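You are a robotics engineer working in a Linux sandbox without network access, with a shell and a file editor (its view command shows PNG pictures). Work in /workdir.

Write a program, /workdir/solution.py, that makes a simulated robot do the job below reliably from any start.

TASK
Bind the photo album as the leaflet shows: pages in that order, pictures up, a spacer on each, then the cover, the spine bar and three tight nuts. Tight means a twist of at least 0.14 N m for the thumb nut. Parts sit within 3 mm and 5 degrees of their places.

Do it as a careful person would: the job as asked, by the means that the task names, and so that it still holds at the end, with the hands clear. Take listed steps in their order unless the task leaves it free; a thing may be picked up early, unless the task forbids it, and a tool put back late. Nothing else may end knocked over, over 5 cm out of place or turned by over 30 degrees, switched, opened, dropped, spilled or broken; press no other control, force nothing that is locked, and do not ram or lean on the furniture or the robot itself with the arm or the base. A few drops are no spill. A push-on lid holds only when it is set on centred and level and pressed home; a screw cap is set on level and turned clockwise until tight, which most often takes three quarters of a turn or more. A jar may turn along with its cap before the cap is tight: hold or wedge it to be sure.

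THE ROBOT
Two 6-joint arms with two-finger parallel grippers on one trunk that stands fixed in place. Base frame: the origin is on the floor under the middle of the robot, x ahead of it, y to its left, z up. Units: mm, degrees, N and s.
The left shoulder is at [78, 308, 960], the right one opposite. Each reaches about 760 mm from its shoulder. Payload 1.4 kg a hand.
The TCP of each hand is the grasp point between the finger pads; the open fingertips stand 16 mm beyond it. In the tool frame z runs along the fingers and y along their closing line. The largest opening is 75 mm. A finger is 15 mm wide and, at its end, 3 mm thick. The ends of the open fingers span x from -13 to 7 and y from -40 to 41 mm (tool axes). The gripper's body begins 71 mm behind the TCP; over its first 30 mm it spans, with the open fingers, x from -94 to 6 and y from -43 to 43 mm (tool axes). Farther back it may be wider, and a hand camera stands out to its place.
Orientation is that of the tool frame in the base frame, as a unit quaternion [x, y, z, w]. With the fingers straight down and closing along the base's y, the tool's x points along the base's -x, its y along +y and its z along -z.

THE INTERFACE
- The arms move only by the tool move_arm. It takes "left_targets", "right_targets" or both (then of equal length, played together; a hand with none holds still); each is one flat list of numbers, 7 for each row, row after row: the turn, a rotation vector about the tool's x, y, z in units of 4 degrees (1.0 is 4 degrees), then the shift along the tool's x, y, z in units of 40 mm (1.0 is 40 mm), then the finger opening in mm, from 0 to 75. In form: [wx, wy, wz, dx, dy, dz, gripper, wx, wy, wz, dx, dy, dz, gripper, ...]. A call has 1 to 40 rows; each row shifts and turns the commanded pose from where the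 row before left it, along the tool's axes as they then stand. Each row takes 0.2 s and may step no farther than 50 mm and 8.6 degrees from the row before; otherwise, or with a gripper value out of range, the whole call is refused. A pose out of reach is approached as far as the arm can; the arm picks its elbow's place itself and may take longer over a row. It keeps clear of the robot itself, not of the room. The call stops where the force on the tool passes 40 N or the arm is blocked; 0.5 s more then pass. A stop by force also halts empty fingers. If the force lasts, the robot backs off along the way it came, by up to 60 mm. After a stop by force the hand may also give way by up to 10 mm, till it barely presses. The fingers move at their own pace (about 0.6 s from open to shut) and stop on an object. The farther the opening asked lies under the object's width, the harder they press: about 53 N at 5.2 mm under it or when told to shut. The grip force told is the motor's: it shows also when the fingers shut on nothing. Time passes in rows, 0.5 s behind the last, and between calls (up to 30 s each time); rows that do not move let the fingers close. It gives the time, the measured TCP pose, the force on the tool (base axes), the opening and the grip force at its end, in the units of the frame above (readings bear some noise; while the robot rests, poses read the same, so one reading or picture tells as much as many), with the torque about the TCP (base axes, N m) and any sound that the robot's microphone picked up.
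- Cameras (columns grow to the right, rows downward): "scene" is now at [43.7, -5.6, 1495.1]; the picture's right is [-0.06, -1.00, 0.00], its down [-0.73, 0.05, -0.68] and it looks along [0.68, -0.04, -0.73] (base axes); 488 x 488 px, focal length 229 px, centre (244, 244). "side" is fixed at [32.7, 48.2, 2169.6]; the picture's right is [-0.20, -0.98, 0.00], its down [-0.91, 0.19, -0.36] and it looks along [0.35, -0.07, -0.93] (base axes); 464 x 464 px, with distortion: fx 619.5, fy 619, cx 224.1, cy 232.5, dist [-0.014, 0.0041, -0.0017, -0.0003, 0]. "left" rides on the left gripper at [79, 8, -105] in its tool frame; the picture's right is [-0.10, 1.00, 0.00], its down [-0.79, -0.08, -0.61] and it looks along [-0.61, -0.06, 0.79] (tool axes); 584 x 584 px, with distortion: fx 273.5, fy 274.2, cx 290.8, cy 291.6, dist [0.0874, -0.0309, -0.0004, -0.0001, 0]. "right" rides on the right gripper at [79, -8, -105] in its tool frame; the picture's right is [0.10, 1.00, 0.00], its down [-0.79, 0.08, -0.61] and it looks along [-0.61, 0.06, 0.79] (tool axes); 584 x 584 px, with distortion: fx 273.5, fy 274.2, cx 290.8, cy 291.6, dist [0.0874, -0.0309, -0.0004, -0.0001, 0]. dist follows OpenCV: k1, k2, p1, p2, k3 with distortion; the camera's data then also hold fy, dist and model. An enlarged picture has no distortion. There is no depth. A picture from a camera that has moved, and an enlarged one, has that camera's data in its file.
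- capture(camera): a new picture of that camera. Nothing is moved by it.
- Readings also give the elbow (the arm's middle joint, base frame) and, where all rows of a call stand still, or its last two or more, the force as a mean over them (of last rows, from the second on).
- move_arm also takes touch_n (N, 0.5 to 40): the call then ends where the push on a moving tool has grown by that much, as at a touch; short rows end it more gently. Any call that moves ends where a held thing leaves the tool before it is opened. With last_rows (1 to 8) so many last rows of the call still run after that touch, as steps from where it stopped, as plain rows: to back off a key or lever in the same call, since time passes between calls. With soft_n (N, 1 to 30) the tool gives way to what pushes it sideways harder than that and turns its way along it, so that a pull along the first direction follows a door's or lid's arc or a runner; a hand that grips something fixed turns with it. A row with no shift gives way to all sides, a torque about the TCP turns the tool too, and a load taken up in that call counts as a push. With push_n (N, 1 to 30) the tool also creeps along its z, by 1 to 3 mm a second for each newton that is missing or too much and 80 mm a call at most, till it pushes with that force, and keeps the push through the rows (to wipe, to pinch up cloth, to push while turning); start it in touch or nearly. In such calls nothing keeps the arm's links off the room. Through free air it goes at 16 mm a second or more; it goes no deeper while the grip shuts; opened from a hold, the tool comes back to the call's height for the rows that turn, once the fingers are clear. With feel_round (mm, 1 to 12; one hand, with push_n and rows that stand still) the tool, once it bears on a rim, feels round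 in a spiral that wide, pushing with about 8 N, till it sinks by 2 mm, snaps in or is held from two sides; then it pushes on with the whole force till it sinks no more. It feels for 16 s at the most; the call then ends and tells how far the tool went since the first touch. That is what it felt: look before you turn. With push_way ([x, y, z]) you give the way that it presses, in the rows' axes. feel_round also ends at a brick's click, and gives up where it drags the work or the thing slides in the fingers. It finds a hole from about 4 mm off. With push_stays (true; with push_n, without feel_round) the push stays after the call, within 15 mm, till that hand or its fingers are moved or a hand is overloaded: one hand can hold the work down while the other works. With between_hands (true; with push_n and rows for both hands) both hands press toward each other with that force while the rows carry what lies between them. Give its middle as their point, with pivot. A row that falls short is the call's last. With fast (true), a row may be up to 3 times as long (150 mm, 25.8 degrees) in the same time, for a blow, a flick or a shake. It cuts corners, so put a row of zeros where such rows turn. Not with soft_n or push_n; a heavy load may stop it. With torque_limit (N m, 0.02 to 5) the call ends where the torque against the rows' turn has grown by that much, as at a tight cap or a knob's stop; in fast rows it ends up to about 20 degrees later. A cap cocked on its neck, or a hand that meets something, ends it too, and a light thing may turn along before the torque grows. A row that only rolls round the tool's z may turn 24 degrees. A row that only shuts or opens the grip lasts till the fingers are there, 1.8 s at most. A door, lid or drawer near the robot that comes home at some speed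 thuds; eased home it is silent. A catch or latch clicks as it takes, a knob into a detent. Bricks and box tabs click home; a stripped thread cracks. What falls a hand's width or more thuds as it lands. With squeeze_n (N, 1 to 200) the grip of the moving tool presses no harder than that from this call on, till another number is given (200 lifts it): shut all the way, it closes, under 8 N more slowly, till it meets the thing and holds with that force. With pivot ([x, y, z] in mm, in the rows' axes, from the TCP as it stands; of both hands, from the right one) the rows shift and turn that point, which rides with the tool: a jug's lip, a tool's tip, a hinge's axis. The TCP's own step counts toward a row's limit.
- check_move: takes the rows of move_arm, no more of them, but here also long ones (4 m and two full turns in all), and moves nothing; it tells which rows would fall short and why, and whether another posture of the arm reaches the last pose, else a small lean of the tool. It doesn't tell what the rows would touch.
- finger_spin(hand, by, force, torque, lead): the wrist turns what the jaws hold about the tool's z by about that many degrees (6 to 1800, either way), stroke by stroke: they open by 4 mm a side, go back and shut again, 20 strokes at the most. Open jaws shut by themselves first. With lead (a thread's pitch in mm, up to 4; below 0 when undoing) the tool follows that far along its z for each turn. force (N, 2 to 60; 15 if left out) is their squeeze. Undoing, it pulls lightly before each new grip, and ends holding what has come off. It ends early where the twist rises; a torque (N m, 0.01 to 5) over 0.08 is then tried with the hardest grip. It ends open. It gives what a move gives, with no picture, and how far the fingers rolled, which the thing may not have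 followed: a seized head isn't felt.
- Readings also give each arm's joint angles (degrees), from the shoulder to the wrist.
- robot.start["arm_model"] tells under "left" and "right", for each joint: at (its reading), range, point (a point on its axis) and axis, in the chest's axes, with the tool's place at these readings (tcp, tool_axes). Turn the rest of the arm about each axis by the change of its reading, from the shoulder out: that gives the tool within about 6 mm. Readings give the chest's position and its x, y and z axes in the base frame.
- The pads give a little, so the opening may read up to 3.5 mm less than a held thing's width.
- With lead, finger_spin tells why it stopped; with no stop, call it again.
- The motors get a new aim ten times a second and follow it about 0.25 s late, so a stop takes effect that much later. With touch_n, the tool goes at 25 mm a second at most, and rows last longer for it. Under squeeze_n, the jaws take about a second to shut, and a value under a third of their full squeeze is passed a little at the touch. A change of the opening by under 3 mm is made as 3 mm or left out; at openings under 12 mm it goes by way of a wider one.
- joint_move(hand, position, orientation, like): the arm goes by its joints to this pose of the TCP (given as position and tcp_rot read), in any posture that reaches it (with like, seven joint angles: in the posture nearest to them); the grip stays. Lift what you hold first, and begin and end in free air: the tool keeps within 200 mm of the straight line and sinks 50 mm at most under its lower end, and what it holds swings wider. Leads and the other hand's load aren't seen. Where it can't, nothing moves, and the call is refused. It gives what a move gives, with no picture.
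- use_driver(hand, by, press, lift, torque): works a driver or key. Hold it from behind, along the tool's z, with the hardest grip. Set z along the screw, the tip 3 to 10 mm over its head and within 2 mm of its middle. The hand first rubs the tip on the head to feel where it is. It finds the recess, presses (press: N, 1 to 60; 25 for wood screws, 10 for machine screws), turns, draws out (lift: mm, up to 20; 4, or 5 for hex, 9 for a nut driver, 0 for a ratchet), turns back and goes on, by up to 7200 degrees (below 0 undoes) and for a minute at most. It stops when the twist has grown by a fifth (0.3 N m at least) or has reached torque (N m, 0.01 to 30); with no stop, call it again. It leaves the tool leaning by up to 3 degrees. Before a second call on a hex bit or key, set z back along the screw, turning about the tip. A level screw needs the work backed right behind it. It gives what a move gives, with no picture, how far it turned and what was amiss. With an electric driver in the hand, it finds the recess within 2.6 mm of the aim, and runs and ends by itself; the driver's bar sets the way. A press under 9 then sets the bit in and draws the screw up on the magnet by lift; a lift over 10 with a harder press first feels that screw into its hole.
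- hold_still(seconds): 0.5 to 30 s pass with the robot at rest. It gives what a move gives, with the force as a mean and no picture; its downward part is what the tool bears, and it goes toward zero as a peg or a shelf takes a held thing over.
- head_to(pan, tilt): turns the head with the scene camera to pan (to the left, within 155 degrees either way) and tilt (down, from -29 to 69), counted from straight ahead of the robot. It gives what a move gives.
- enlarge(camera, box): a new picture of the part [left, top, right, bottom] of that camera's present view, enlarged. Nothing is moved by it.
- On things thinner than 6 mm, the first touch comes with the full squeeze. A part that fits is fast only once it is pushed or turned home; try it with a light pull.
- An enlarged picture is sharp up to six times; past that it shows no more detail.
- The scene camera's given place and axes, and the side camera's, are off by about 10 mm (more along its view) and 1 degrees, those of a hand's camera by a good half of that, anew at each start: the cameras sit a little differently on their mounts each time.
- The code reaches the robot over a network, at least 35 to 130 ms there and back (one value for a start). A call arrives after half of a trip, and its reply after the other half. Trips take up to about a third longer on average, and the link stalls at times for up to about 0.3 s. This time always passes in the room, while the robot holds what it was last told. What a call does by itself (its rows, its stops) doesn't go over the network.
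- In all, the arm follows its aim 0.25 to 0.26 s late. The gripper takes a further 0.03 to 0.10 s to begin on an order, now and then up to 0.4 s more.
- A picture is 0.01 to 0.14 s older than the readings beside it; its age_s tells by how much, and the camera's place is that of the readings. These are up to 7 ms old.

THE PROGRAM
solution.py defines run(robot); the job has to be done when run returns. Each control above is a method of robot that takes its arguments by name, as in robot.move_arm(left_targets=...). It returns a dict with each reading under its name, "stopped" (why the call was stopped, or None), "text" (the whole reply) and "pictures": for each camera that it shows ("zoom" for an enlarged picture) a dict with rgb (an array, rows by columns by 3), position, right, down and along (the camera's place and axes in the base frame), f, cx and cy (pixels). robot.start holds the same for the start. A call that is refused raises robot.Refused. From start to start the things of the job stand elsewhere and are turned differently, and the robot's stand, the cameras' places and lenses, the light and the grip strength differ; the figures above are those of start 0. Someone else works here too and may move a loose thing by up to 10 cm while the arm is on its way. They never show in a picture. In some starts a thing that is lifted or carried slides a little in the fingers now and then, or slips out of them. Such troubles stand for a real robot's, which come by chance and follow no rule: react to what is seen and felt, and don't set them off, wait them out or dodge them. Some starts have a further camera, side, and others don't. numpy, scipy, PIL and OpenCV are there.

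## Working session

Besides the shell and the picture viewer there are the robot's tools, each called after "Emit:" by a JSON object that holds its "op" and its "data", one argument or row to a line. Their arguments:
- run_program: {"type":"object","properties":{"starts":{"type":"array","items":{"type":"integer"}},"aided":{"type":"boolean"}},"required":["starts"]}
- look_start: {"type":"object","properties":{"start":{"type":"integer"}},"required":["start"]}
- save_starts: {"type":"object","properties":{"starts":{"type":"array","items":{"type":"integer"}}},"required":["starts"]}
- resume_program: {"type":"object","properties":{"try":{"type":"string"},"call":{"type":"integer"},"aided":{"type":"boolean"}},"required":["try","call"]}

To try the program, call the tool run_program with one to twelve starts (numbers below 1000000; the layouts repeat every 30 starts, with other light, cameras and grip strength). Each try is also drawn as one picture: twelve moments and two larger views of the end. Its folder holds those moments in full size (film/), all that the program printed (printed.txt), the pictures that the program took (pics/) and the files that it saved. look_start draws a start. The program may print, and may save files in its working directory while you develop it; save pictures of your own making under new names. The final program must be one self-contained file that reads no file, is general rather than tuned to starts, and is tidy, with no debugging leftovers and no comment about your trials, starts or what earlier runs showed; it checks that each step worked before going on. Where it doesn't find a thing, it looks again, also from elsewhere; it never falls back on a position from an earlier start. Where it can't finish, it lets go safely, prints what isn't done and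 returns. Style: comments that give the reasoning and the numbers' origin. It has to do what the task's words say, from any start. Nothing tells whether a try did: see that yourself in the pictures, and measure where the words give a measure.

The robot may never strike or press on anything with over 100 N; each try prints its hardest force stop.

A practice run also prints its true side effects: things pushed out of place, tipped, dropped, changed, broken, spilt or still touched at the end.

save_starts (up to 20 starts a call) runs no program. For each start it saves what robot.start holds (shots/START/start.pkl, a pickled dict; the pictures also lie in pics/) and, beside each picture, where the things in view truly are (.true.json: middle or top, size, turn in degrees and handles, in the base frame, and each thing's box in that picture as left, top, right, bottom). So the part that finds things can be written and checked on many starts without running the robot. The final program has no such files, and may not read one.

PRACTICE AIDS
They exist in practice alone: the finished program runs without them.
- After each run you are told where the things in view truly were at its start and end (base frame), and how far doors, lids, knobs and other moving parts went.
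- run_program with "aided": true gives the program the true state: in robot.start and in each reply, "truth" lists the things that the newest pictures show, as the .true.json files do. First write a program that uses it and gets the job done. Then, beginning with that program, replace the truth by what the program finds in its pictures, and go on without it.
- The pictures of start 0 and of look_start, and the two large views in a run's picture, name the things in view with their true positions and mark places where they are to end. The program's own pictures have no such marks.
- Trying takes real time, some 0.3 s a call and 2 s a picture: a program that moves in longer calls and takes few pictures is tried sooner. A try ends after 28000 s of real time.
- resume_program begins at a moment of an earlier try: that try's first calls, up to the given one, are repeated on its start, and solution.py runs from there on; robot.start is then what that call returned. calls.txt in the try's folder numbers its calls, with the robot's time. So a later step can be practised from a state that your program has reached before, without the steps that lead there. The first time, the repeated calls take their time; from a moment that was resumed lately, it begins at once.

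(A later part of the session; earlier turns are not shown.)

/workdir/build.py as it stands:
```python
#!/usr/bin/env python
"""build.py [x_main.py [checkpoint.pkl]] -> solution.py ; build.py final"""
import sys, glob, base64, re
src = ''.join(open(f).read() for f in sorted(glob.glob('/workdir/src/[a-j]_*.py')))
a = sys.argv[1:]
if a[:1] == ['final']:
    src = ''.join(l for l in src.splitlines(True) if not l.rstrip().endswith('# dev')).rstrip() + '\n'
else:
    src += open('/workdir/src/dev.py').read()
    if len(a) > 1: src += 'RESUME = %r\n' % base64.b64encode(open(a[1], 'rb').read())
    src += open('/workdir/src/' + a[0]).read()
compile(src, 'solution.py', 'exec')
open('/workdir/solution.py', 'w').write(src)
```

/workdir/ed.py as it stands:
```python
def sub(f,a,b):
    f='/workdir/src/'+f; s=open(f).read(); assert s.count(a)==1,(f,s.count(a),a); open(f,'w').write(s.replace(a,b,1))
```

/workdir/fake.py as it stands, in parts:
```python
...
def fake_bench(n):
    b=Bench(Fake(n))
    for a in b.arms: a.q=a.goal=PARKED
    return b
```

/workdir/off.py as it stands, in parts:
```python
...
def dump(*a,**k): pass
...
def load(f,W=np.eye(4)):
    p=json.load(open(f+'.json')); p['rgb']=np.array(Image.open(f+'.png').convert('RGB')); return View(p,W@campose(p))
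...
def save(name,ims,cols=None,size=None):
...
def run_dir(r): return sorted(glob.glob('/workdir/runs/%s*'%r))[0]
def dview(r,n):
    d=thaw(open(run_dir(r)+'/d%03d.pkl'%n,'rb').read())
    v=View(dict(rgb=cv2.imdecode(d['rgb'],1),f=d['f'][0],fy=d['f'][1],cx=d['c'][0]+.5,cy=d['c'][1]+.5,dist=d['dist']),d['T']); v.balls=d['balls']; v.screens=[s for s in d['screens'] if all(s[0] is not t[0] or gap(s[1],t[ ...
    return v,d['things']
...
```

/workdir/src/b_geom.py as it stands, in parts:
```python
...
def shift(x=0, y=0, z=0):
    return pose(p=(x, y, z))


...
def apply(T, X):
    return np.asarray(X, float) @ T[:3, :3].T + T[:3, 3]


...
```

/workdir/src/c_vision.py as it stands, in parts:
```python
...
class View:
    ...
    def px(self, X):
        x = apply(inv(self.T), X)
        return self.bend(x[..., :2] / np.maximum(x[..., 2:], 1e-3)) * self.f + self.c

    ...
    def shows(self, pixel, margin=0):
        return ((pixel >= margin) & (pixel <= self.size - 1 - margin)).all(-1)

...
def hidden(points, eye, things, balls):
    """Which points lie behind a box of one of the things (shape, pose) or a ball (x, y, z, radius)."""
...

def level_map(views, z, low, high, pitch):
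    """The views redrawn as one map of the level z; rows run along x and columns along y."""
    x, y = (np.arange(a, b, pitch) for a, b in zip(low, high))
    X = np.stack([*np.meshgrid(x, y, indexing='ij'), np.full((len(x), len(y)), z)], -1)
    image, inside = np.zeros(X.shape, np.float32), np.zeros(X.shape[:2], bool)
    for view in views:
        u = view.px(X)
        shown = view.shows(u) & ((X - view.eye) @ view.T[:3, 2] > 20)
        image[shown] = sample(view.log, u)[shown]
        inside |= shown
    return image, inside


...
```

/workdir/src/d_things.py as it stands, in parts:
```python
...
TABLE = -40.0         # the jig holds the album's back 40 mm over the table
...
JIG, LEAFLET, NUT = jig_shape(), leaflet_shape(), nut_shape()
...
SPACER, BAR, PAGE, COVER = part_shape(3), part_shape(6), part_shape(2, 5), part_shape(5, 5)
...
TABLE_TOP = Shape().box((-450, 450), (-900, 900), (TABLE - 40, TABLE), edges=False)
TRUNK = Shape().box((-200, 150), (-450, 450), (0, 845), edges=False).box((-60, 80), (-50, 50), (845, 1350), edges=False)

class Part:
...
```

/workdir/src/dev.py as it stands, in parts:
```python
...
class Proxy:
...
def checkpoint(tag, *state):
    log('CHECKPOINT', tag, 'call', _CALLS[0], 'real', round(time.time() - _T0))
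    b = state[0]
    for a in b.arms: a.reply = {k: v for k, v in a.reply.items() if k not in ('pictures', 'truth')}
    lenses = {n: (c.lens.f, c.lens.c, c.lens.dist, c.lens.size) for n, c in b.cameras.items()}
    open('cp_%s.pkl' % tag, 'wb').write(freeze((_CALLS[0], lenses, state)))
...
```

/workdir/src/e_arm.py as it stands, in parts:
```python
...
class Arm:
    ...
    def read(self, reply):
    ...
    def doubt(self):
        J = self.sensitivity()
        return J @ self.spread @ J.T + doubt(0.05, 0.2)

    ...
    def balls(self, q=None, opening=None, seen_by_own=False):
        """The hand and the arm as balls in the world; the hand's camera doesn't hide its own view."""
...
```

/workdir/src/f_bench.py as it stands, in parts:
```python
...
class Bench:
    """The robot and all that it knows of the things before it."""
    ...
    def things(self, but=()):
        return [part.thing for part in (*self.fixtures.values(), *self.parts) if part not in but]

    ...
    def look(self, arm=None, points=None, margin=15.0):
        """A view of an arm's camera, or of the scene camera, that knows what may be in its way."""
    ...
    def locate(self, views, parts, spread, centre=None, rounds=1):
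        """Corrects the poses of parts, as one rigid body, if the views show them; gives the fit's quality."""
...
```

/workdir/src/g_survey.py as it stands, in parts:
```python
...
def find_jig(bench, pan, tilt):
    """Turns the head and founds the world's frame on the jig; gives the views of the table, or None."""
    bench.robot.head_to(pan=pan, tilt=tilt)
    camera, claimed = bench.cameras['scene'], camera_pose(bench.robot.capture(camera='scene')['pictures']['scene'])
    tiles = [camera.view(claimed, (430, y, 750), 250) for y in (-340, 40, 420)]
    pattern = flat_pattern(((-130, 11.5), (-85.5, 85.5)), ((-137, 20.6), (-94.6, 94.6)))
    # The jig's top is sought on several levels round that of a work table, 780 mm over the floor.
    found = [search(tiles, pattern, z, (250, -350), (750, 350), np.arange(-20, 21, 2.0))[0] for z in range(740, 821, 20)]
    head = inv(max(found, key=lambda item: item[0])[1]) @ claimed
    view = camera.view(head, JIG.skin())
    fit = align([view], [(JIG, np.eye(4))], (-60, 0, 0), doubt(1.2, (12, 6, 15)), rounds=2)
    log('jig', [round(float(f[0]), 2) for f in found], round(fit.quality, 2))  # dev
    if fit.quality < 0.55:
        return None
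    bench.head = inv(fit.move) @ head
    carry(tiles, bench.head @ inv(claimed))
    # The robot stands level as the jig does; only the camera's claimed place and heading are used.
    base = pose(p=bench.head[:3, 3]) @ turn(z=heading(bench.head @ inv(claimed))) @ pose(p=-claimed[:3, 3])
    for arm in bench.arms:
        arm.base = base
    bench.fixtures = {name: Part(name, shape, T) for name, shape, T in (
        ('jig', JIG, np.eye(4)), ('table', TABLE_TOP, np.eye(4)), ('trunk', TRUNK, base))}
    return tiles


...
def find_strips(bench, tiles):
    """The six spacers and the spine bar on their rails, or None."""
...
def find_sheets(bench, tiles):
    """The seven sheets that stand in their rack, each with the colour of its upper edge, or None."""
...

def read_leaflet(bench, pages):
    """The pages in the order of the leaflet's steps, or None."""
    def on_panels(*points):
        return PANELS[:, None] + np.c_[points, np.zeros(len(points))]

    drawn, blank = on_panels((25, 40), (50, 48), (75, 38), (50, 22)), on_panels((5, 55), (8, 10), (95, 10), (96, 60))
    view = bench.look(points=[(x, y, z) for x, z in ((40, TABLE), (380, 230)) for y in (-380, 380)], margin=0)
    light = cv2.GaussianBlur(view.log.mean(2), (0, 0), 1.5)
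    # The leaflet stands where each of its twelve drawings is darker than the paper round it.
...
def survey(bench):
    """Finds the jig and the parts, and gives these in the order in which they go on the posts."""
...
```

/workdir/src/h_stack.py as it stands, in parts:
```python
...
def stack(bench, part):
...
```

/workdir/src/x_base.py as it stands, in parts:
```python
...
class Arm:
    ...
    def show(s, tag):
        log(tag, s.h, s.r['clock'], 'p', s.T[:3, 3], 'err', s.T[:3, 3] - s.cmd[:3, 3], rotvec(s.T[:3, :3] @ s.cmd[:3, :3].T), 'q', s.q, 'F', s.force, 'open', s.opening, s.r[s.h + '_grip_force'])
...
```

View /workdir/v/m.png

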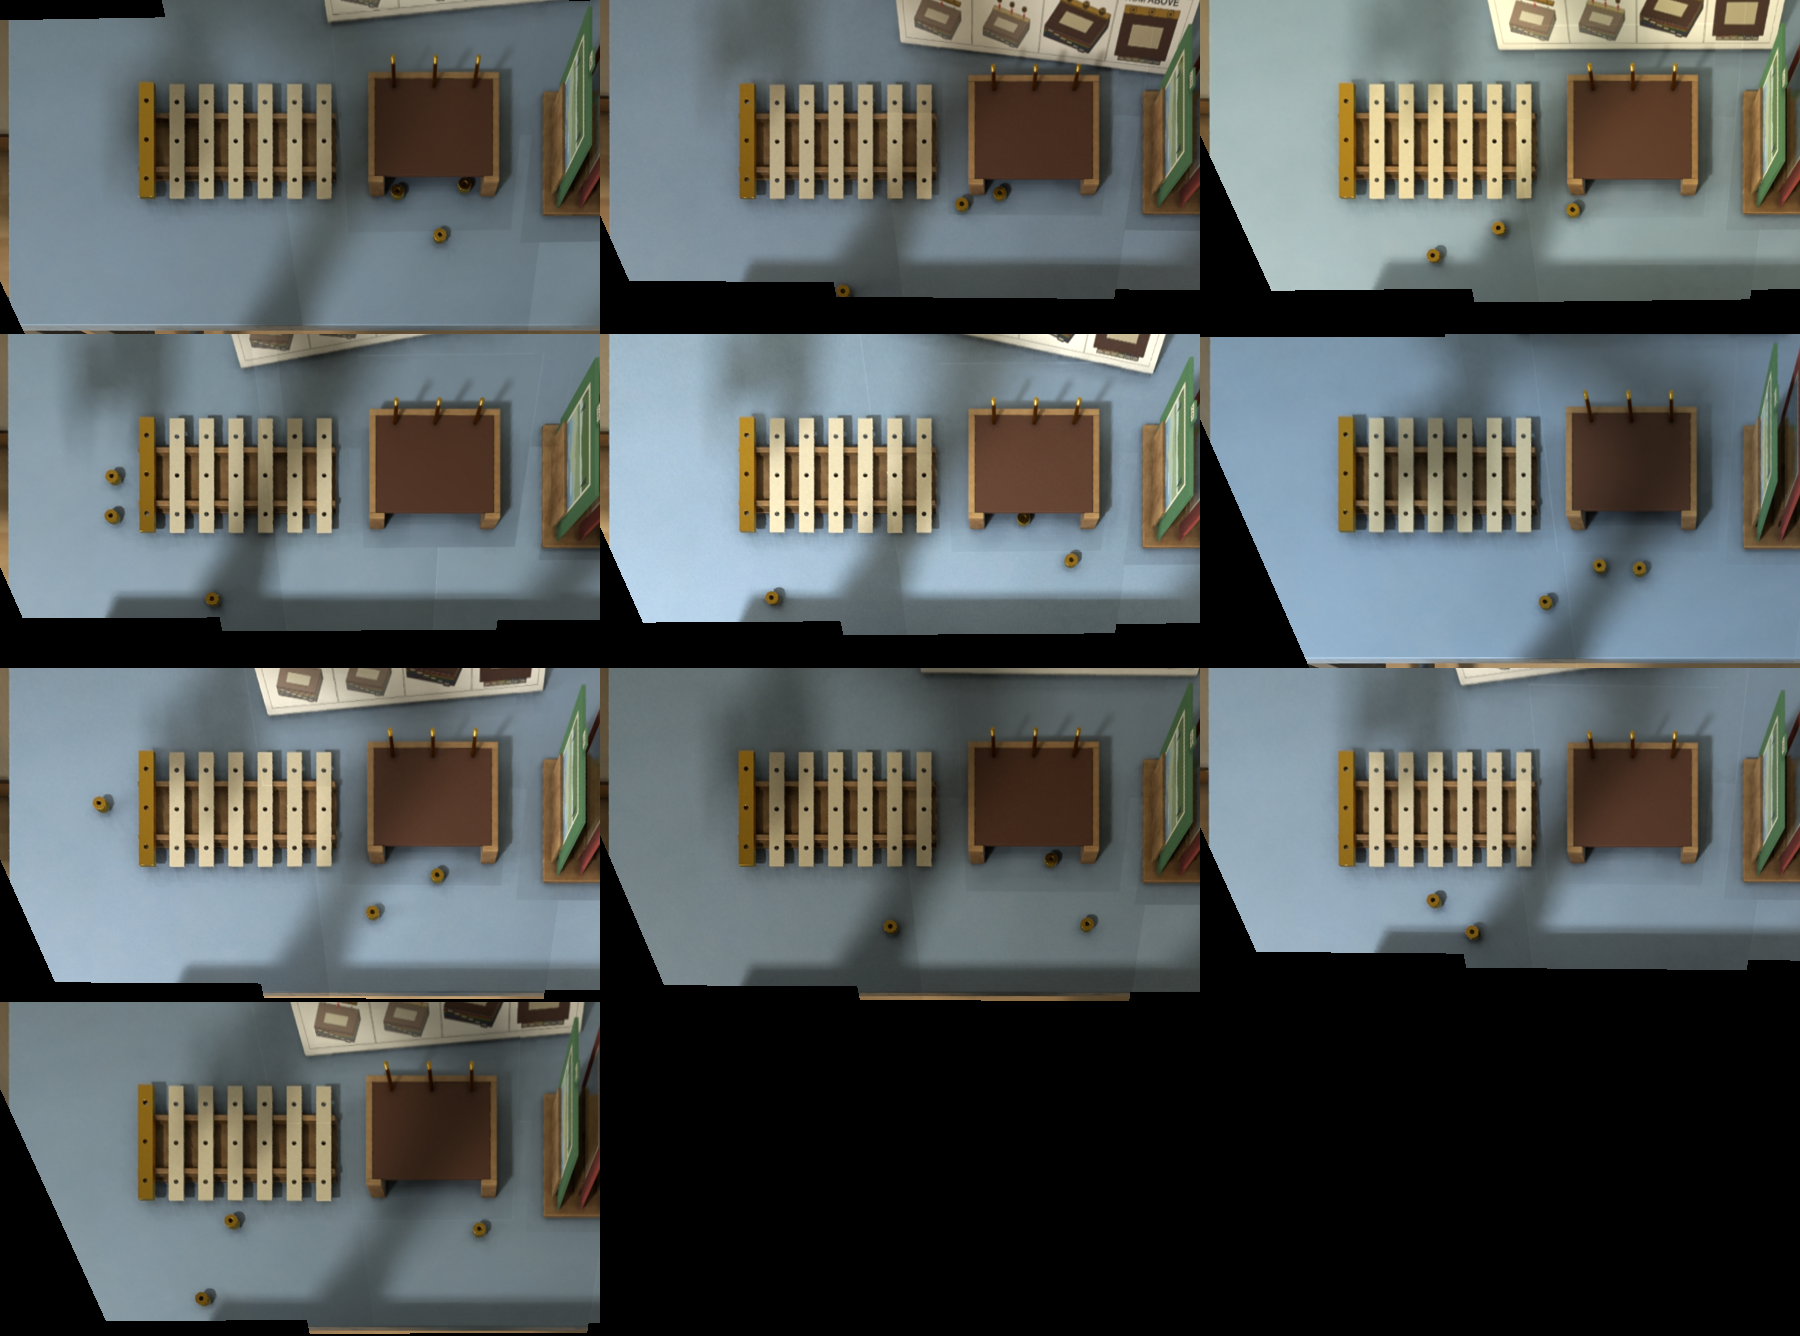

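```bash
cd /workdir; python - <<'E'
from ed import sub
sub('c_vision.py','''def level_map(views, z, low, high, pitch):
    """The views redrawn as one map of the level z; rows run along x and columns along y."""
    x, y = (np.arange(a, b, pitch) for a, b in zip(low, high))
    X = np.stack([*np.meshgrid(x, y, indexing='ij'), np.full((len(x), len(y)), z)], -1)
''','''def level(z, low, high, pitch):
    """A grid of points on the level z; rows run along x and columns along y."""
    x, y = (np.arange(a, b, pitch) for a, b in zip(low, high))
    return np.stack([*np.meshgrid(x, y, indexing='ij'), np.full((len(x), len(y)), z)], -1)


def redraw(views, X):
    """The views as one map of a grid of points, and which of these they show."""
''')
sub('c_vision.py','level_map(views, z, low, high, pitch)\n    image = cv2','redraw(views, level(z, low, high, pitch))\n    image = cv2')
sub('g_survey.py','(430, y, 750), 250) for y in (-340, 40, 420)]','(410, y, 750), 270) for y in (-360, 40, 440)]')
sub('g_survey.py','''def read_leaflet(''','''def find_nuts(bench, tiles):
    """All that looks like a nut on the table, the most like one first."""
    X = level(TABLE + 10, (-340, -600), (150, 650), 2.0)
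    image, shown = redraw(tiles, X)
    arms = np.vstack([arm.balls() for arm in bench.arms])
    covered = hidden(X.reshape(-1, 3), tiles[0].eye, bench.things(), arms).reshape(shown.shape)
    shown &= ~ndimage.binary_dilation(covered)
    # In green less blue, wood lies 0.5 over the table and brass, even in the shade, 0.7 to 1.5.
    yellow = image @ (0, 1, -1)
    brass = np.clip((yellow - np.median(yellow[shown])) / 0.4 - 1, 0, 1) * shown
    score = ndimage.gaussian_filter(brass, 2.5) - 2 * ndimage.gaussian_filter(brass, 10)
    peaks = np.argwhere((score == ndimage.maximum_filter(score, 9)) & (score > 0.08))
    log('nuts', [(X[tuple(p)][:2], round(score[tuple(p)], 2)) for p in sorted(peaks, key=lambda p: -score[tuple(p)])])  # dev
    return [Part('nut', NUT, shift(*X[i, j, :2], TABLE)) for i, j in sorted(peaks, key=lambda p: -score[tuple(p)])]


def read_leaflet(''')
E
cat > /tmp/a.py <<'E'
exec(open('/workdir/fake.py').read())
def log(*a):
    if a[0]=='nuts': print(*a)
for n in range(10):
    b=fake_bench(n); tiles=find_jig(b,0,55)
    s=find_strips(b,tiles); sh=find_sheets(b,tiles); read_leaflet(b,[p for p in sh if p.shape is PAGE]); b.parts=s+sh
    find_nuts(b,tiles)
E
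python /tmp/a.py | sed 's/array//g; s/np.float64//g'
```

```text
nuts [(([-202.,  -12.]), (0.53)), (([-136.,   52.]), (0.5)), (([-130.,  -48.]), (0.4)), (([-62., 648.]), (0.23)), (([-28., 318.]), (0.08))]
nuts [(([-154.,  106.]), (0.58)), (([-138.,   50.]), (0.57)), (([ -4., 648.]), (0.21)), (([-34., 410.]), (0.08))]
nuts [(([-232.,  300.]), (0.6)), (([-164.,   90.]), (0.59)), (([-192.,  202.]), (0.58)), (([ -8., 648.]), (0.16)), (([-28., 406.]), (0.09))]
nuts [(([-62., 482.]), (0.59)), (([-122.,  482.]), (0.58)), (([ -6., 648.]), (0.2)), (([-28., 188.]), (0.09)), (([ -20., -510.]), (0.08)), (([-30., 408.]), (0.08))]
nuts [(([-188.,  -58.]), (0.62)), (([-246.,  392.]), (0.61)), (([-126.,   14.]), (0.56)), (([ -6., 648.]), (0.23)), (([-106.,  186.]), (0.08))]
nuts [(([-196.,   50.]), (0.61)), (([-200.,  -10.]), (0.6)), (([-250.,  132.]), (0.59)), (([-48., 648.]), (0.14)), (([-26., 276.]), (0.12)), (([-28., 318.]), (0.11)), (([-30., 412.]), (0.09)), (([-28., 232.]), (0.09)), (([-28., 366.]), (0.08))]
nuts [(([-216.,   90.]), (0.6)), (([-160.,   -6.]), (0.6)), (([-52., 500.]), (0.58)), (([-28., 648.]), (0.22)), (([-28., 408.]), (0.1)), (([-28., 320.]), (0.1))]
nuts [(([-138.,  -28.]), (0.51)), (([-234.,  -82.]), (0.51)), (([-238.,  214.]), (0.51)), (([-32., 648.]), (0.2)), (([  -8., -502.]), (0.08)), (([-28., 320.]), (0.08)), (([-30., 184.]), (0.08))]
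nuts [(([-198.,  300.]), (0.56)), (([-10., 648.]), (0.2)), (([-32., 410.]), (0.08))]
nuts [(([-190.,  -70.]), (0.6)), (([-178.,  302.]), (0.57)), (([-294.,  346.]), (0.54)), (([-32., 648.]), (0.17)), (([-28., 320.]), (0.12)), (([-28., 408.]), (0.09)), (([-28., 276.]), (0.08))]
```

```bash
cd /workdir; python - <<'E'
from ed import sub
sub('d_things.py','(845, 1350)','(845, 1250)')
sub('g_survey.py','(-340, -600), (150, 650), 2.0)','(-334, -600), (150, 620), 2.0)')
sub('g_survey.py','(score > 0.08)','(score > 0.15)')
E
cat > src/x1.py <<'E'
def run(robot):
    robot = Proxy(robot)
    try:
        t = time.time()
        bench = Bench(robot)
        order = survey(bench)
        tiles = [bench.look(points=apply(bench.left.base, (410, y, 750)), margin=270) for y in (-360, 40, 440)]
        for v in tiles: dump('tile', v)
        for nut in find_nuts(bench, tiles)[:4]:
            bench.parts.append(nut)
            bench.locate([bench.look(points=nut.middle, margin=30)], [nut], doubt(0.01, (2.5, 2.5, 0.1)))
            log('NUT', nut.T[:2, 3])
        checkpoint('seen', bench, order)
        log('wall', t, time.time())
    except Exception:
        log(traceback.format_exc())
E
python build.py x1.py
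```

```text
(no output)
```

Emit:
{"op": "run_program", "data": {
  "starts": [38,41,43,45],
  "aided": true
}}

```text
start 38: the program ran to its end; ended at 15 s after 17 calls; force stops 0; side effects: none; picture: runs/030_start38/film.png
truly, at the start (base frame, mm): purple album page middle [420.0, -245.0, 824.0], turned 90.0 degrees; spacer strip middle [430.0, 173.0, 756.0], turned -90.0 degrees; blue album page middle [420.0, -347.0, 824.0], turned 90.0 degrees; spacer strip middle [430.0, 217.0, 756.0], turned -90.0 degrees; green album page middle [420.0, -177.0, 824.0], turned 90.0 degrees; spacer strip middle [430.0, 261.0, 756.0], turned -90.0 degrees; yellow album page middle [420.0, -313.0, 824.0], turned 90.0 degrees; spacer strip middle [430.0, 305.0, 756.0], turned -90.0 degrees; orange album page middle [420.0, -381.0, 824.0], turned 90.0 degrees; spacer strip middle [430.0, 349.0, 756.0], turned -90.0 degrees; red album page middle [420.0, -211.0, 824.0], turned 90.0 degrees; spacer strip middle [430.0, 393.0, 756.0], turned -90.0 degrees; album front cover middle [420.0, -280.0, 818.0], turned 90.0 degrees; spine bar middle [430.0, 437.0, 758.0], turned -90.0 degrees; thumb nut middle [296.0, 311.0, 747.0], turned 70.0 degrees; thumb nut middle [248.0, 252.0, 747.0], turned 44.0 degrees
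truly, at the end (base frame, mm): purple album page middle [420.0, -245.0, 824.0], turned 90.0 degrees; spacer strip middle [430.0, 173.0, 756.0], turned -90.0 degrees; blue album page middle [420.0, -347.0, 824.0], turned 90.0 degrees; spacer strip middle [430.0, 217.0, 756.0], turned -90.0 degrees; green album page middle [420.0, -177.0, 824.0], turned 90.0 degrees; spacer strip middle [430.0, 261.0, 756.0], turned -90.0 degrees; yellow album page middle [420.0, -313.0, 824.0], turned 90.0 degrees; spacer strip middle [430.0, 305.0, 756.0], turned -90.0 degrees; orange album page middle [420.0, -381.0, 824.0], turned 90.0 degrees; spacer strip middle [430.0, 349.0, 756.0], turned -90.0 degrees; red album page middle [420.0, -211.0, 824.0], turned 90.0 degrees; spacer strip middle [430.0, 393.0, 756.0], turned -90.0 degrees; album front cover middle [420.0, -280.0, 818.0], turned 90.0 degrees; spine bar middle [430.0, 437.0, 758.0], turned -90.0 degrees; thumb nut middle [296.0, 311.0, 747.0], turned 70.0 degrees; thumb nut middle [395.0, 18.0, 747.0], turned 58.0 degrees

start 41: the program ran to its end; ended at 13 s after 19 calls; force stops 0; side effects: none; picture: runs/030_start41/film.png
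truly, at the start (base frame, mm): purple album page middle [520.0, -195.0, 824.0], turned 90.0 degrees; spacer strip middle [530.0, 223.0, 756.0], turned -90.0 degrees; blue album page middle [520.0, -297.0, 824.0], turned 90.0 degrees; spacer strip middle [530.0, 267.0, 756.0], turned -90.0 degrees; green album page middle [520.0, -127.0, 824.0], turned 90.0 degrees; spacer strip middle [530.0, 311.0, 756.0], turned -90.0 degrees; yellow album page middle [520.0, -263.0, 824.0], turned 90.0 degrees; spacer strip middle [530.0, 355.0, 756.0], turned -90.0 degrees; orange album page middle [520.0, -331.0, 824.0], turned 90.0 degrees; spacer strip middle [530.0, 399.0, 756.0], turned -90.0 degrees; red album page middle [520.0, -161.0, 824.0], turned 90.0 degrees; spacer strip middle [530.0, 443.0, 756.0], turned -90.0 degrees; album front cover middle [520.0, -230.0, 818.0], turned 90.0 degrees; spine bar middle [530.0, 487.0, 758.0], turned -90.0 degrees; thumb nut middle [367.0, 314.0, 747.0], turned 45.0 degrees; thumb nut middle [480.0, 57.0, 747.0], turned -108.0 degrees
truly, at the end (base frame, mm): purple album page middle [520.0, -195.0, 824.0], turned 90.0 degrees; spacer strip middle [530.0, 223.0, 756.0], turned -90.0 degrees; blue album page middle [520.0, -297.0, 824.0], turned 90.0 degrees; spacer strip middle [530.0, 267.0, 756.0], turned -90.0 degrees; green album page middle [520.0, -127.0, 824.0], turned 90.0 degrees; spacer strip middle [530.0, 311.0, 756.0], turned -90.0 degrees; yellow album page middle [520.0, -263.0, 824.0], turned 90.0 degrees; spacer strip middle [530.0, 355.0, 756.0], turned -90.0 degrees; orange album page middle [520.0, -331.0, 824.0], turned 90.0 degrees; spacer strip middle [530.0, 399.0, 756.0], turned -90.0 degrees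; red album page middle [520.0, -161.0, 824.0], turned 90.0 degrees; spacer strip middle [530.0, 443.0, 756.0], turned -90.0 degrees; album front cover middle [520.0, -230.0, 818.0], turned 90.0 degrees; spine bar middle [530.0, 487.0, 758.0], turned -90.0 degrees; thumb nut middle [367.0, 314.0, 747.0], turned 45.0 degrees; thumb nut middle [480.0, 57.0, 747.0], turned -108.0 degrees

start 43: the program ran to its end; ended at 15 s after 18 calls; force stops 0; side effects: none; picture: runs/030_start43/film.png
truly, at the start (base frame, mm): purple album page middle [520.0, -145.0, 824.0], turned 90.0 degrees; spacer strip middle [530.0, 273.0, 756.0], turned -90.0 degrees; blue album page middle [520.0, -247.0, 824.0], turned 90.0 degrees; spacer strip middle [530.0, 317.0, 756.0], turned -90.0 degrees; green album page middle [520.0, -77.0, 824.0], turned 90.0 degrees; spacer strip middle [530.0, 361.0, 756.0], turned -90.0 degrees; yellow album page middle [520.0, -213.0, 824.0], turned 90.0 degrees; spacer strip middle [530.0, 405.0, 756.0], turned -90.0 degrees; orange album page middle [520.0, -281.0, 824.0], turned 90.0 degrees; spacer strip middle [530.0, 449.0, 756.0], turned -90.0 degrees; red album page middle [520.0, -111.0, 824.0], turned 90.0 degrees; spacer strip middle [530.0, 493.0, 756.0], turned -90.0 degrees; album front cover middle [520.0, -180.0, 818.0], turned 90.0 degrees; spine bar middle [530.0, 537.0, 758.0], turned -90.0 degrees; thumb nut middle [460.0, 81.0, 747.0], turned -12.0 degrees; thumb nut middle [454.0, 147.0, 747.0], turned 148.0 degrees
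truly, at the end (base frame, mm): purple album page middle [520.0, -145.0, 824.0], turned 90.0 degrees; spacer strip middle [530.0, 273.0, 756.0], turned -90.0 degrees; blue album page middle [520.0, -247.0, 824.0], turned 90.0 degrees; spacer strip middle [530.0, 317.0, 756.0], turned -90.0 degrees; green album page middle [520.0, -77.0, 824.0], turned 90.0 degrees; spacer strip middle [530.0, 361.0, 756.0], turned -90.0 degrees; yellow album page middle [520.0, -213.0, 824.0], turned 90.0 degrees; spacer strip middle [530.0, 405.0, 756.0], turned -90.0 degrees; orange album page middle [520.0, -281.0, 824.0], turned 90.0 degrees; spacer strip middle [530.0, 449.0, 756.0], turned -90.0 degrees; red album page middle [520.0, -111.0, 824.0], turned 90.0 degrees; spacer strip middle [530.0, 493.0, 756.0], turned -90.0 degrees; album front cover middle [520.0, -180.0, 818.0], turned 90.0 degrees; spine bar middle [530.0, 537.0, 758.0], turned -90.0 degrees; thumb nut middle [460.0, 81.0, 747.0], turned -12.0 degrees; thumb nut middle [454.0, 147.0, 747.0], turned 148.0 degrees

start 45: the program ran to its end; ended at 14 s after 18 calls; force stops 0; side effects: none; picture: runs/030_start45/film.png
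truly, at the start (base frame, mm): purple album page middle [470.0, -295.0, 824.0], turned 90.0 degrees; spacer strip middle [480.0, 123.0, 756.0], turned -90.0 degrees; blue album page middle [470.0, -397.0, 824.0], turned 90.0 degrees; spacer strip middle [480.0, 167.0, 756.0], turned -90.0 degrees; green album page middle [470.0, -227.0, 824.0], turned 90.0 degrees; spacer strip middle [480.0, 211.0, 756.0], turned -90.0 degrees; yellow album page middle [470.0, -363.0, 824.0], turned 90.0 degrees; spacer strip middle [480.0, 255.0, 756.0], turned -90.0 degrees; orange album page middle [470.0, -431.0, 824.0], turned 90.0 degrees; spacer strip middle [480.0, 299.0, 756.0], turned -90.0 degrees; red album page middle [470.0, -261.0, 824.0], turned 90.0 degrees; spacer strip middle [480.0, 343.0, 756.0], turned -90.0 degrees; album front cover middle [470.0, -330.0, 818.0], turned 90.0 degrees; spine bar middle [480.0, 387.0, 758.0], turned -90.0 degrees; thumb nut middle [348.0, 301.0, 747.0], turned 97.0 degrees; thumb nut middle [583.0, 0.0, 747.0], turned 143.0 degrees
truly, at the end (base frame, mm): purple album page middle [470.0, -295.0, 824.0], turned 90.0 degrees; spacer strip middle [480.0, 123.0, 756.0], turned -90.0 degrees; blue album page middle [470.0, -397.0, 824.0], turned 90.0 degrees; spacer strip middle [480.0, 167.0, 756.0], turned -90.0 degrees; green album page middle [470.0, -227.0, 824.0], turned 90.0 degrees; spacer strip middle [480.0, 211.0, 756.0], turned -90.0 degrees; yellow album page middle [470.0, -363.0, 824.0], turned 90.0 degrees; spacer strip middle [480.0, 255.0, 756.0], turned -90.0 degrees; orange album page middle [470.0, -431.0, 824.0], turned 90.0 degrees; spacer strip middle [480.0, 299.0, 756.0], turned -90.0 degrees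; red album page middle [470.0, -261.0, 824.0], turned 90.0 degrees; spacer strip middle [480.0, 343.0, 756.0], turned -90.0 degrees; album front cover middle [470.0, -330.0, 818.0], turned 90.0 degrees; spine bar middle [480.0, 387.0, 758.0], turned -90.0 degrees; thumb nut middle [348.0, 301.0, 747.0], turned 97.0 degrees; thumb nut middle [583.0, 0.0, 747.0], turned 143.0 degrees
```

```bash
cd /workdir; for d in runs/030*; do echo $d; grep -v '^    #\|locate page\|locate spacer\|locate spine\|^\[' $d/log.txt | sed 's/array//g; s/np.float64//g' | cut -c1-170; done
```

```text
runs/030_start38
jig [0.57, 0.64, 0.66, 0.56, 0.55] 0.75
  locate leaflet [0.56] [-0.18  0.83 -0.43  6.41  3.82  1.21] [0.12 0.23 0.15 0.38 0.15 0.3 ]
leaflet 0.9 [160.49  54.01 -35.63] 8 [3 1 5 2 0 4] [0.06 0.11 0.21 0.05 0.07 0.17] [1.36 1.47 1.87 0.95 0.93 1.11]
nuts [(([-246.,  242.]), (0.59)), (([-198.,  300.]), (0.56))]
  locate nut [0.54] [ 0.    0.    0.    0.15 -0.92 -0.  ] [0.01 0.01 0.01 0.19 0.2  0.1 ]
NUT [-245.85  241.08]
  locate nut [0.49] [-0.    0.    0.    0.2  -0.13 -0.  ] [0.01 0.01 0.01 0.22 0.22 0.1 ]
NUT [-197.8   299.87]
CHECKPOINT seen call 17 real 29
wall 1798692646.3327043 1798692674.970098
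runs/030_start41
jig [0.48, 0.53, 0.63, 0.61, 0.54] 0.72
  locate leaflet [0.56] [0.3  0.93 0.25 6.09 0.08 0.82] [0.08 0.19 0.1  0.41 0.12 0.31]
leaflet 0.87 [ 93.96  98.4  -35.85] -12 [3 1 5 2 0 4] [0.09 0.06 0.04 0.05 0.03 0.03] [1.44 1.43 1.88 0.9  0.91 1.09]
nuts [(([-226.,  254.]), (0.61)), (([-118., -134.]), (0.6)), (([ 130., -376.]), (0.32)), (([-122.,   -4.]), (0.22)), (([  70., -350.]), (0.2)), (([ 128., -458.]), (0.18))
  locate nut [0.52] [ 0.    0.    0.   -0.08 -0.38 -0.  ] [0.01 0.01 0.01 0.24 0.24 0.1 ]
NUT [-226.08  253.62]
  locate nut [0.53] [-0.   -0.    0.    0.84 -0.89  0.  ] [0.01 0.01 0.01 0.31 0.26 0.1 ]
NUT [-117.16 -134.89]
  locate nut [0.17] [ 0.    0.   -0.    0.56 -0.59  0.  ] [0.01 0.01 0.01 0.72 0.62 0.1 ]
NUT [ 130. -376.]
  locate nut [0.45] [-0.    0.   -0.    2.5  -0.42  0.  ] [0.01 0.01 0.01 0.38 0.32 0.1 ]
NUT [-119.5    -4.42]
CHECKPOINT seen call 19 real 30
wall 1798692646.5479124 1798692676.3350832
runs/030_start43
jig [0.47, 0.53, 0.6, 0.62, 0.53] 0.69
  locate leaflet [0.59] [ 0.43  0.68 -0.51  5.91  2.15  1.47] [0.1  0.24 0.15 0.38 0.12 0.27]
leaflet 0.89 [112.41  -6.2  -35.59] -1 [3 1 5 2 0 4] [0.11 0.05 0.08 0.04 0.01 0.04] [1.43 1.36 1.9  0.91 0.95 1.18]
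nuts [(([-288.,   82.]), (0.57)), (([-142.,   36.]), (0.53)), (([-138.,  -30.]), (0.46))]
  locate nut [0.56] [-0.    0.    0.   -0.88 -0.87 -0.  ] [0.01 0.01 0.01 0.22 0.2  0.1 ]
NUT [-288.88   81.13]
  locate nut [0.62] [-0.    0.    0.    2.55  0.77  0.  ] [0.01 0.01 0.01 0.28 0.25 0.1 ]
NUT [-139.45   36.77]
  locate nut [0.41] [-0.   -0.   -0.   -0.5  -0.96 -0.  ] [0.01 0.01 0.01 0.34 0.3  0.1 ]
NUT [-138.5   -30.96]
CHECKPOINT seen call 18 real 29
wall 1798692646.3271587 1798692675.4244769
runs/030_start45
jig [0.56, 0.62, 0.64, 0.54, 0.55] 0.77
  locate leaflet [0.58] [-0.31  0.75  0.08  2.34  1.34  1.02] [0.11 0.23 0.15 0.37 0.14 0.28]
leaflet 0.93 [120.7   92.54 -35.9 ] 8 [3 1 5 2 0 4] [0.06 0.12 0.12 0.03 0.07 0.04] [1.36 1.47 1.85 0.94 0.98 1.09]
nuts [(([-226.,  130.]), (0.6)), (([-196.,  338.]), (0.59)), (([48., 40.]), (0.2))]
  locate nut [0.52] [ 0.    0.    0.    0.78 -0.91 -0.  ] [0.01 0.01 0.01 0.26 0.24 0.1 ]
NUT [-225.22  129.09]
  locate nut [0.54] [0.   0.   0.   1.21 1.1  0.  ] [0.01 0.01 0.01 0.26 0.24 0.1 ]
NUT [-194.79  339.1 ]
  locate nut [0.16] [ 0.   -0.    0.   -1.56 -0.06 -0.  ] [0.01 0.01 0.01 0.85 0.72 0.1 ]
NUT [48. 40.]
CHECKPOINT seen call 18 real 29
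wall 1798692646.5601778 1798692675.7291634
```

```bash
cd /workdir; cat > /tmp/a.py <<'E'
exec(open('/workdir/off.py').read())
ims=[]
for n,c in ((38,(-99,8)),(41,(-114,-3)),(45,(39,40))):
    r='030_start%d'%n
    vs=[dview(r,int(f[-7:-4]))[0] for f in sorted(glob.glob(run_dir(r)+'/d*.pkl'))]
    p=np.array([*c,-33.])
    vs=[v for v in vs if v.shows(v.px(p),20)]
    v=max(vs,key=lambda v:v.f[0]); u=v.px(p).astype(int); h=int(60*v.f[0]/850)
    im=cv2.resize(np.clip(np.pad(v.rgb,((99,99),(99,99),(0,0)))[u[1]-h+99:u[1]+h+99,u[0]-h+99:u[0]+h+99]*1.6,0,255).astype(np.uint8),(400,400),interpolation=cv2.INTER_CUBIC); ims.append(im)
save('m',ims,3)
E
rm -f v/m.png; python /tmp/a.py; ls runs/030_start38/ runs/030_start38/film; ls shots/8/pics shots/8; python - <<'E'
import pickle,glob,json
for n in range(30):
    s=set()
    for f in glob.glob(f'/workdir/shots/{n}/pics/*.true.json'):
        t=json.load(open(f))
        for e in (t if isinstance(t,list) else t['things']):
            if 'nut' in e['name'] or not any(k in e['name'] for k in('page','spacer','bar','front')): s.add((e['name'][:9],*map(int,e['centre'][:2])))
    print(n,sorted(s))
E
```

```text
runs/030_start38/:
calls.txt
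cp_seen.pkl
d001.pkl
d002.pkl
d003.pkl
d004.pkl
d005.pkl
d006.pkl
d007.pkl
d008.pkl
d009.pkl
d010.pkl
d011.pkl
d012.pkl
d013.pkl
d014.pkl
d015.pkl
d016.pkl
d017.pkl
d018.pkl
d019.pkl
d020.pkl
d021.pkl
d022.pkl
d023.pkl
d024.pkl
d025.pkl
d026.pkl
d027.pkl
d028.pkl
d029.pkl
d030.pkl
d031.pkl
d032.pkl
d033.pkl
d034.pkl
d035.pkl
d036.pkl
d037.pkl
d038.pkl
film
film.png
log.txt
pics
printed.txt
solution.py

runs/030_start38/film:
00_0s.png
01_0s.png
02_5s.png
03_5s.png
04_5s.png
05_6s.png
06_6s.png
07_12s.png
08_12s.png
09_12s.png
10_15s.png
11_15s.png
shots/8:
pics
start.pkl

shots/8/pics:
000_left.json
000_left.png
000_left.true.json
000_right.json
000_right.png
000_right.true.json
000_scene.json
000_scene.png
000_scene.true.json
000_side.json
000_side.png
000_side.true.json
0 [('thumb nut', 392, -51), ('thumb nut', 469, -88)]
1 [('thumb nut', 338, 67), ('thumb nut', 355, 10)]
2 [('thumb nut', 302, 213), ('thumb nut', 330, 101)]
3 [('thumb nut', 247, 243), ('thumb nut', 431, 393)]
4 [('thumb nut', 305, -98), ('thumb nut', 369, -26)]
5 [('thumb nut', 342, 192), ('thumb nut', 397, 110)]
6 [('thumb nut', 328, 101), ('thumb nut', 384, 3)]
7 [('thumb nut', 307, 175), ('thumb nut', 310, -122)]
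8 [('thumb nut', 248, 252), ('thumb nut', 296, 311)]
9 [('thumb nut', 249, 408), ('thumb nut', 366, 364)]
10 [('thumb nut', 254, -5), ('thumb nut', 276, 264)]
11 [('thumb nut', 367, 314), ('thumb nut', 480, 57)]
12 [('thumb nut', 372, 76), ('thumb nut', 437, 167)]
13 [('thumb nut', 454, 148), ('thumb nut', 460, 81)]
14 [('thumb nut', 330, 62), ('thumb nut', 337, -140)]
15 [('thumb nut', 348, 301), ('thumb nut', 583, 0)]
16 [('thumb nut', 325, 4), ('thumb nut', 416, 113)]
17 [('thumb nut', 356, 139), ('thumb nut', 401, 293)]
18 [('thumb nut', 271, 128), ('thumb nut', 367, 69)]
19 [('thumb nut', 316, 38), ('thumb nut', 386, 179)]
20 [('thumb nut', 347, -42), ('thumb nut', 391, 143)]
21 [('thumb nut', 305, 436), ('thumb nut', 401, 63)]
22 [('thumb nut', 328, 233), ('thumb nut', 471, -89)]
23 [('thumb nut', 204, 292), ('thumb nut', 266, 46)]
24 [('thumb nut', 259, 287), ('thumb nut', 420, 115)]
25 [('thumb nut', 360, 136), ('thumb nut', 389, 30)]
26 [('thumb nut', 403, 111), ('thumb nut', 443, 54)]
27 [('thumb nut', 271, 2), ('thumb nut', 605, 468)]
28 [('thumb nut', 417, 57), ('thumb nut', 426, 628)]
29 [('thumb nut', 262, 13), ('thumb nut', 308, -55)]
```

View /workdir/v/m.png

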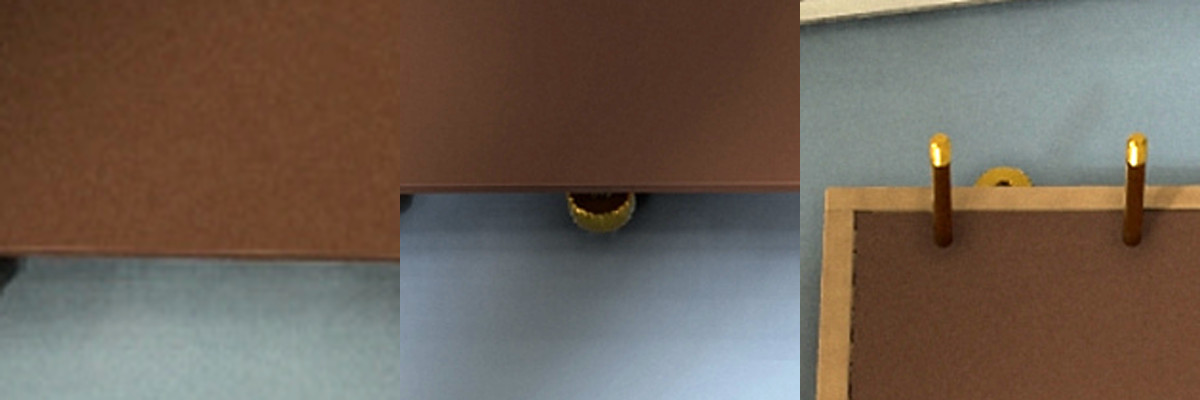

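```bash
cd /workdir; cat > /tmp/a.py <<'E'
exec(open('/workdir/off.py').read())
NT=pickle.load(open('nuts_true.pkl','rb'))
ims=[]
for n in range(30):
    (X,y0),known=NT[n]; W=shift(-X-74,-y0,-780)
    v=load(f'shots/{n}/pics/000_scene',W)
    G=level(TABLE+10,(-340,-400),(150,620),2.0)
    def brass(v):
        im,sh=redraw([v],G); y=im@(0,1,-1); b=np.clip((y-np.median(y[sh]))/.3-1,0,1)*sh
        return im,ndimage.gaussian_filter(b,2.5)-2*ndimage.gaussian_filter(b,8)
    im,s=brass(v)
    pk=np.argwhere((s==ndimage.maximum_filter(s,9))&(s>.12)); P=np.array([G[i,j,:2] for i,j in pk]); S=s[tuple(pk.T)]
    d=[P[np.linalg.norm(P-k,axis=1).argmin()]-k for k in known]; d=min(d,key=np.linalg.norm)
    P=P-d
    rest=[(tuple(map(int,p)),round(float(q),2)) for p,q in zip(P,S) if min(np.linalg.norm(p-known,axis=1))>12 and not(-155<p[0]<60 and 110<p[1]<470) and not(-165<p[0] and p[1]<-160) and p[0]<100 and p[1]<590 and not (-20<p[0]<60 and abs(p[1])<75)]
    print(n,(X,y0),known,sorted(rest,key=lambda t:-t[1])[:2])
E
python /tmp/a.py
```

```text
0 (520, -40) [(-202, -11), (-125, -48)] [((-133, 54), 0.39), ((-127, -84), 0.12)]
1 (420, -40) [(-156, 107), (-139, 50)] []
2 (420, 10) [(-192, 203), (-164, 91)] [((-232, 301), 0.32)]
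3 (420, -90) [(-247, 333), (-63, 483)] [((-119, 487), 0.31), ((-113, -91), 0.13)]
4 (420, -40) [(-189, -58), (-125, 14)] [((-247, 396), 0.45)]
5 (520, 60) [(-252, 132), (-197, 50)] [((-201, -8), 0.43)]
6 (470, 10) [(-216, 91), (-160, -7)] [((-60, 491), 0.33), ((-110, -83), 0.13)]
7 (470, -40) [(-237, 215), (-234, -82)] [((-134, -26), 0.29), ((-108, 90), 0.15)]
8 (420, 10) [(-246, 242), (-198, 301)] []
9 (470, 60) [(-295, 348), (-178, 304)] []
10 (420, -40) [(-240, 35), (-218, 304)] [((-182, 43), 0.29)]
11 (520, 60) [(-227, 254), (-114, -3)] [((-114, -141), 0.41)]
12 (470, 60) [(-172, 16), (-107, 107)] [((-257, 247), 0.38)]
13 (520, 110) [(-140, 38), (-134, -29)] [((-288, 82), 0.2)]
14 (470, -40) [(-214, 102), (-207, -100)] [((-194, 374), 0.38)]
15 (470, -40) [(-196, 341), (39, 40)] [((-220, 137), 0.27)]
16 (470, 110) [(-219, -106), (-128, 3)] [((-148, 501), 0.2), ((-286, 499), 0.19)]
17 (520, 10) [(-238, 129), (-193, 283)] [((-292, 237), 0.45)]
18 (470, 60) [(-273, 68), (-177, 9)] [((-281, 213), 0.32), ((27, -87), 0.14)]
19 (470, 110) [(-228, -72), (-158, 69)] [((-254, 262), 0.42), ((-116, 90), 0.14)]
20 (520, -40) [(-247, -2), (-203, 183)] [((61, 418), 0.3), ((-99, 88), 0.15)]
21 (470, 60) [(-239, 376), (-143, 3)] [((-137, 103), 0.4)]
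22 (520, -40) [(-266, 273), (-123, -49)] [((-275, 283), 0.44), ((-225, 251), 0.43)]
23 (420, 60) [(-290, 232), (-228, -14)] []
24 (470, 60) [(-285, 227), (-124, 55)] [((-242, 131), 0.43), ((30, 87), 0.18)]
25 (470, 60) [(-184, 76), (-155, -30)] [((-234, 286), 0.34), ((-106, 88), 0.13)]
26 (520, -40) [(-191, 151), (-151, 94)] [((-225, 64), 0.32), ((21, 82), 0.13)]
27 (470, 10) [(-273, -8), (61, 458)] [((-205, 34), 0.29), ((25, -88), 0.14)]
28 (520, 110) [(-177, -53), (-168, 518)] []
29 (470, -40) [(-282, 53), (-236, -15)] [((-158, 9), 0.35), ((-106, 87), 0.15)]
```

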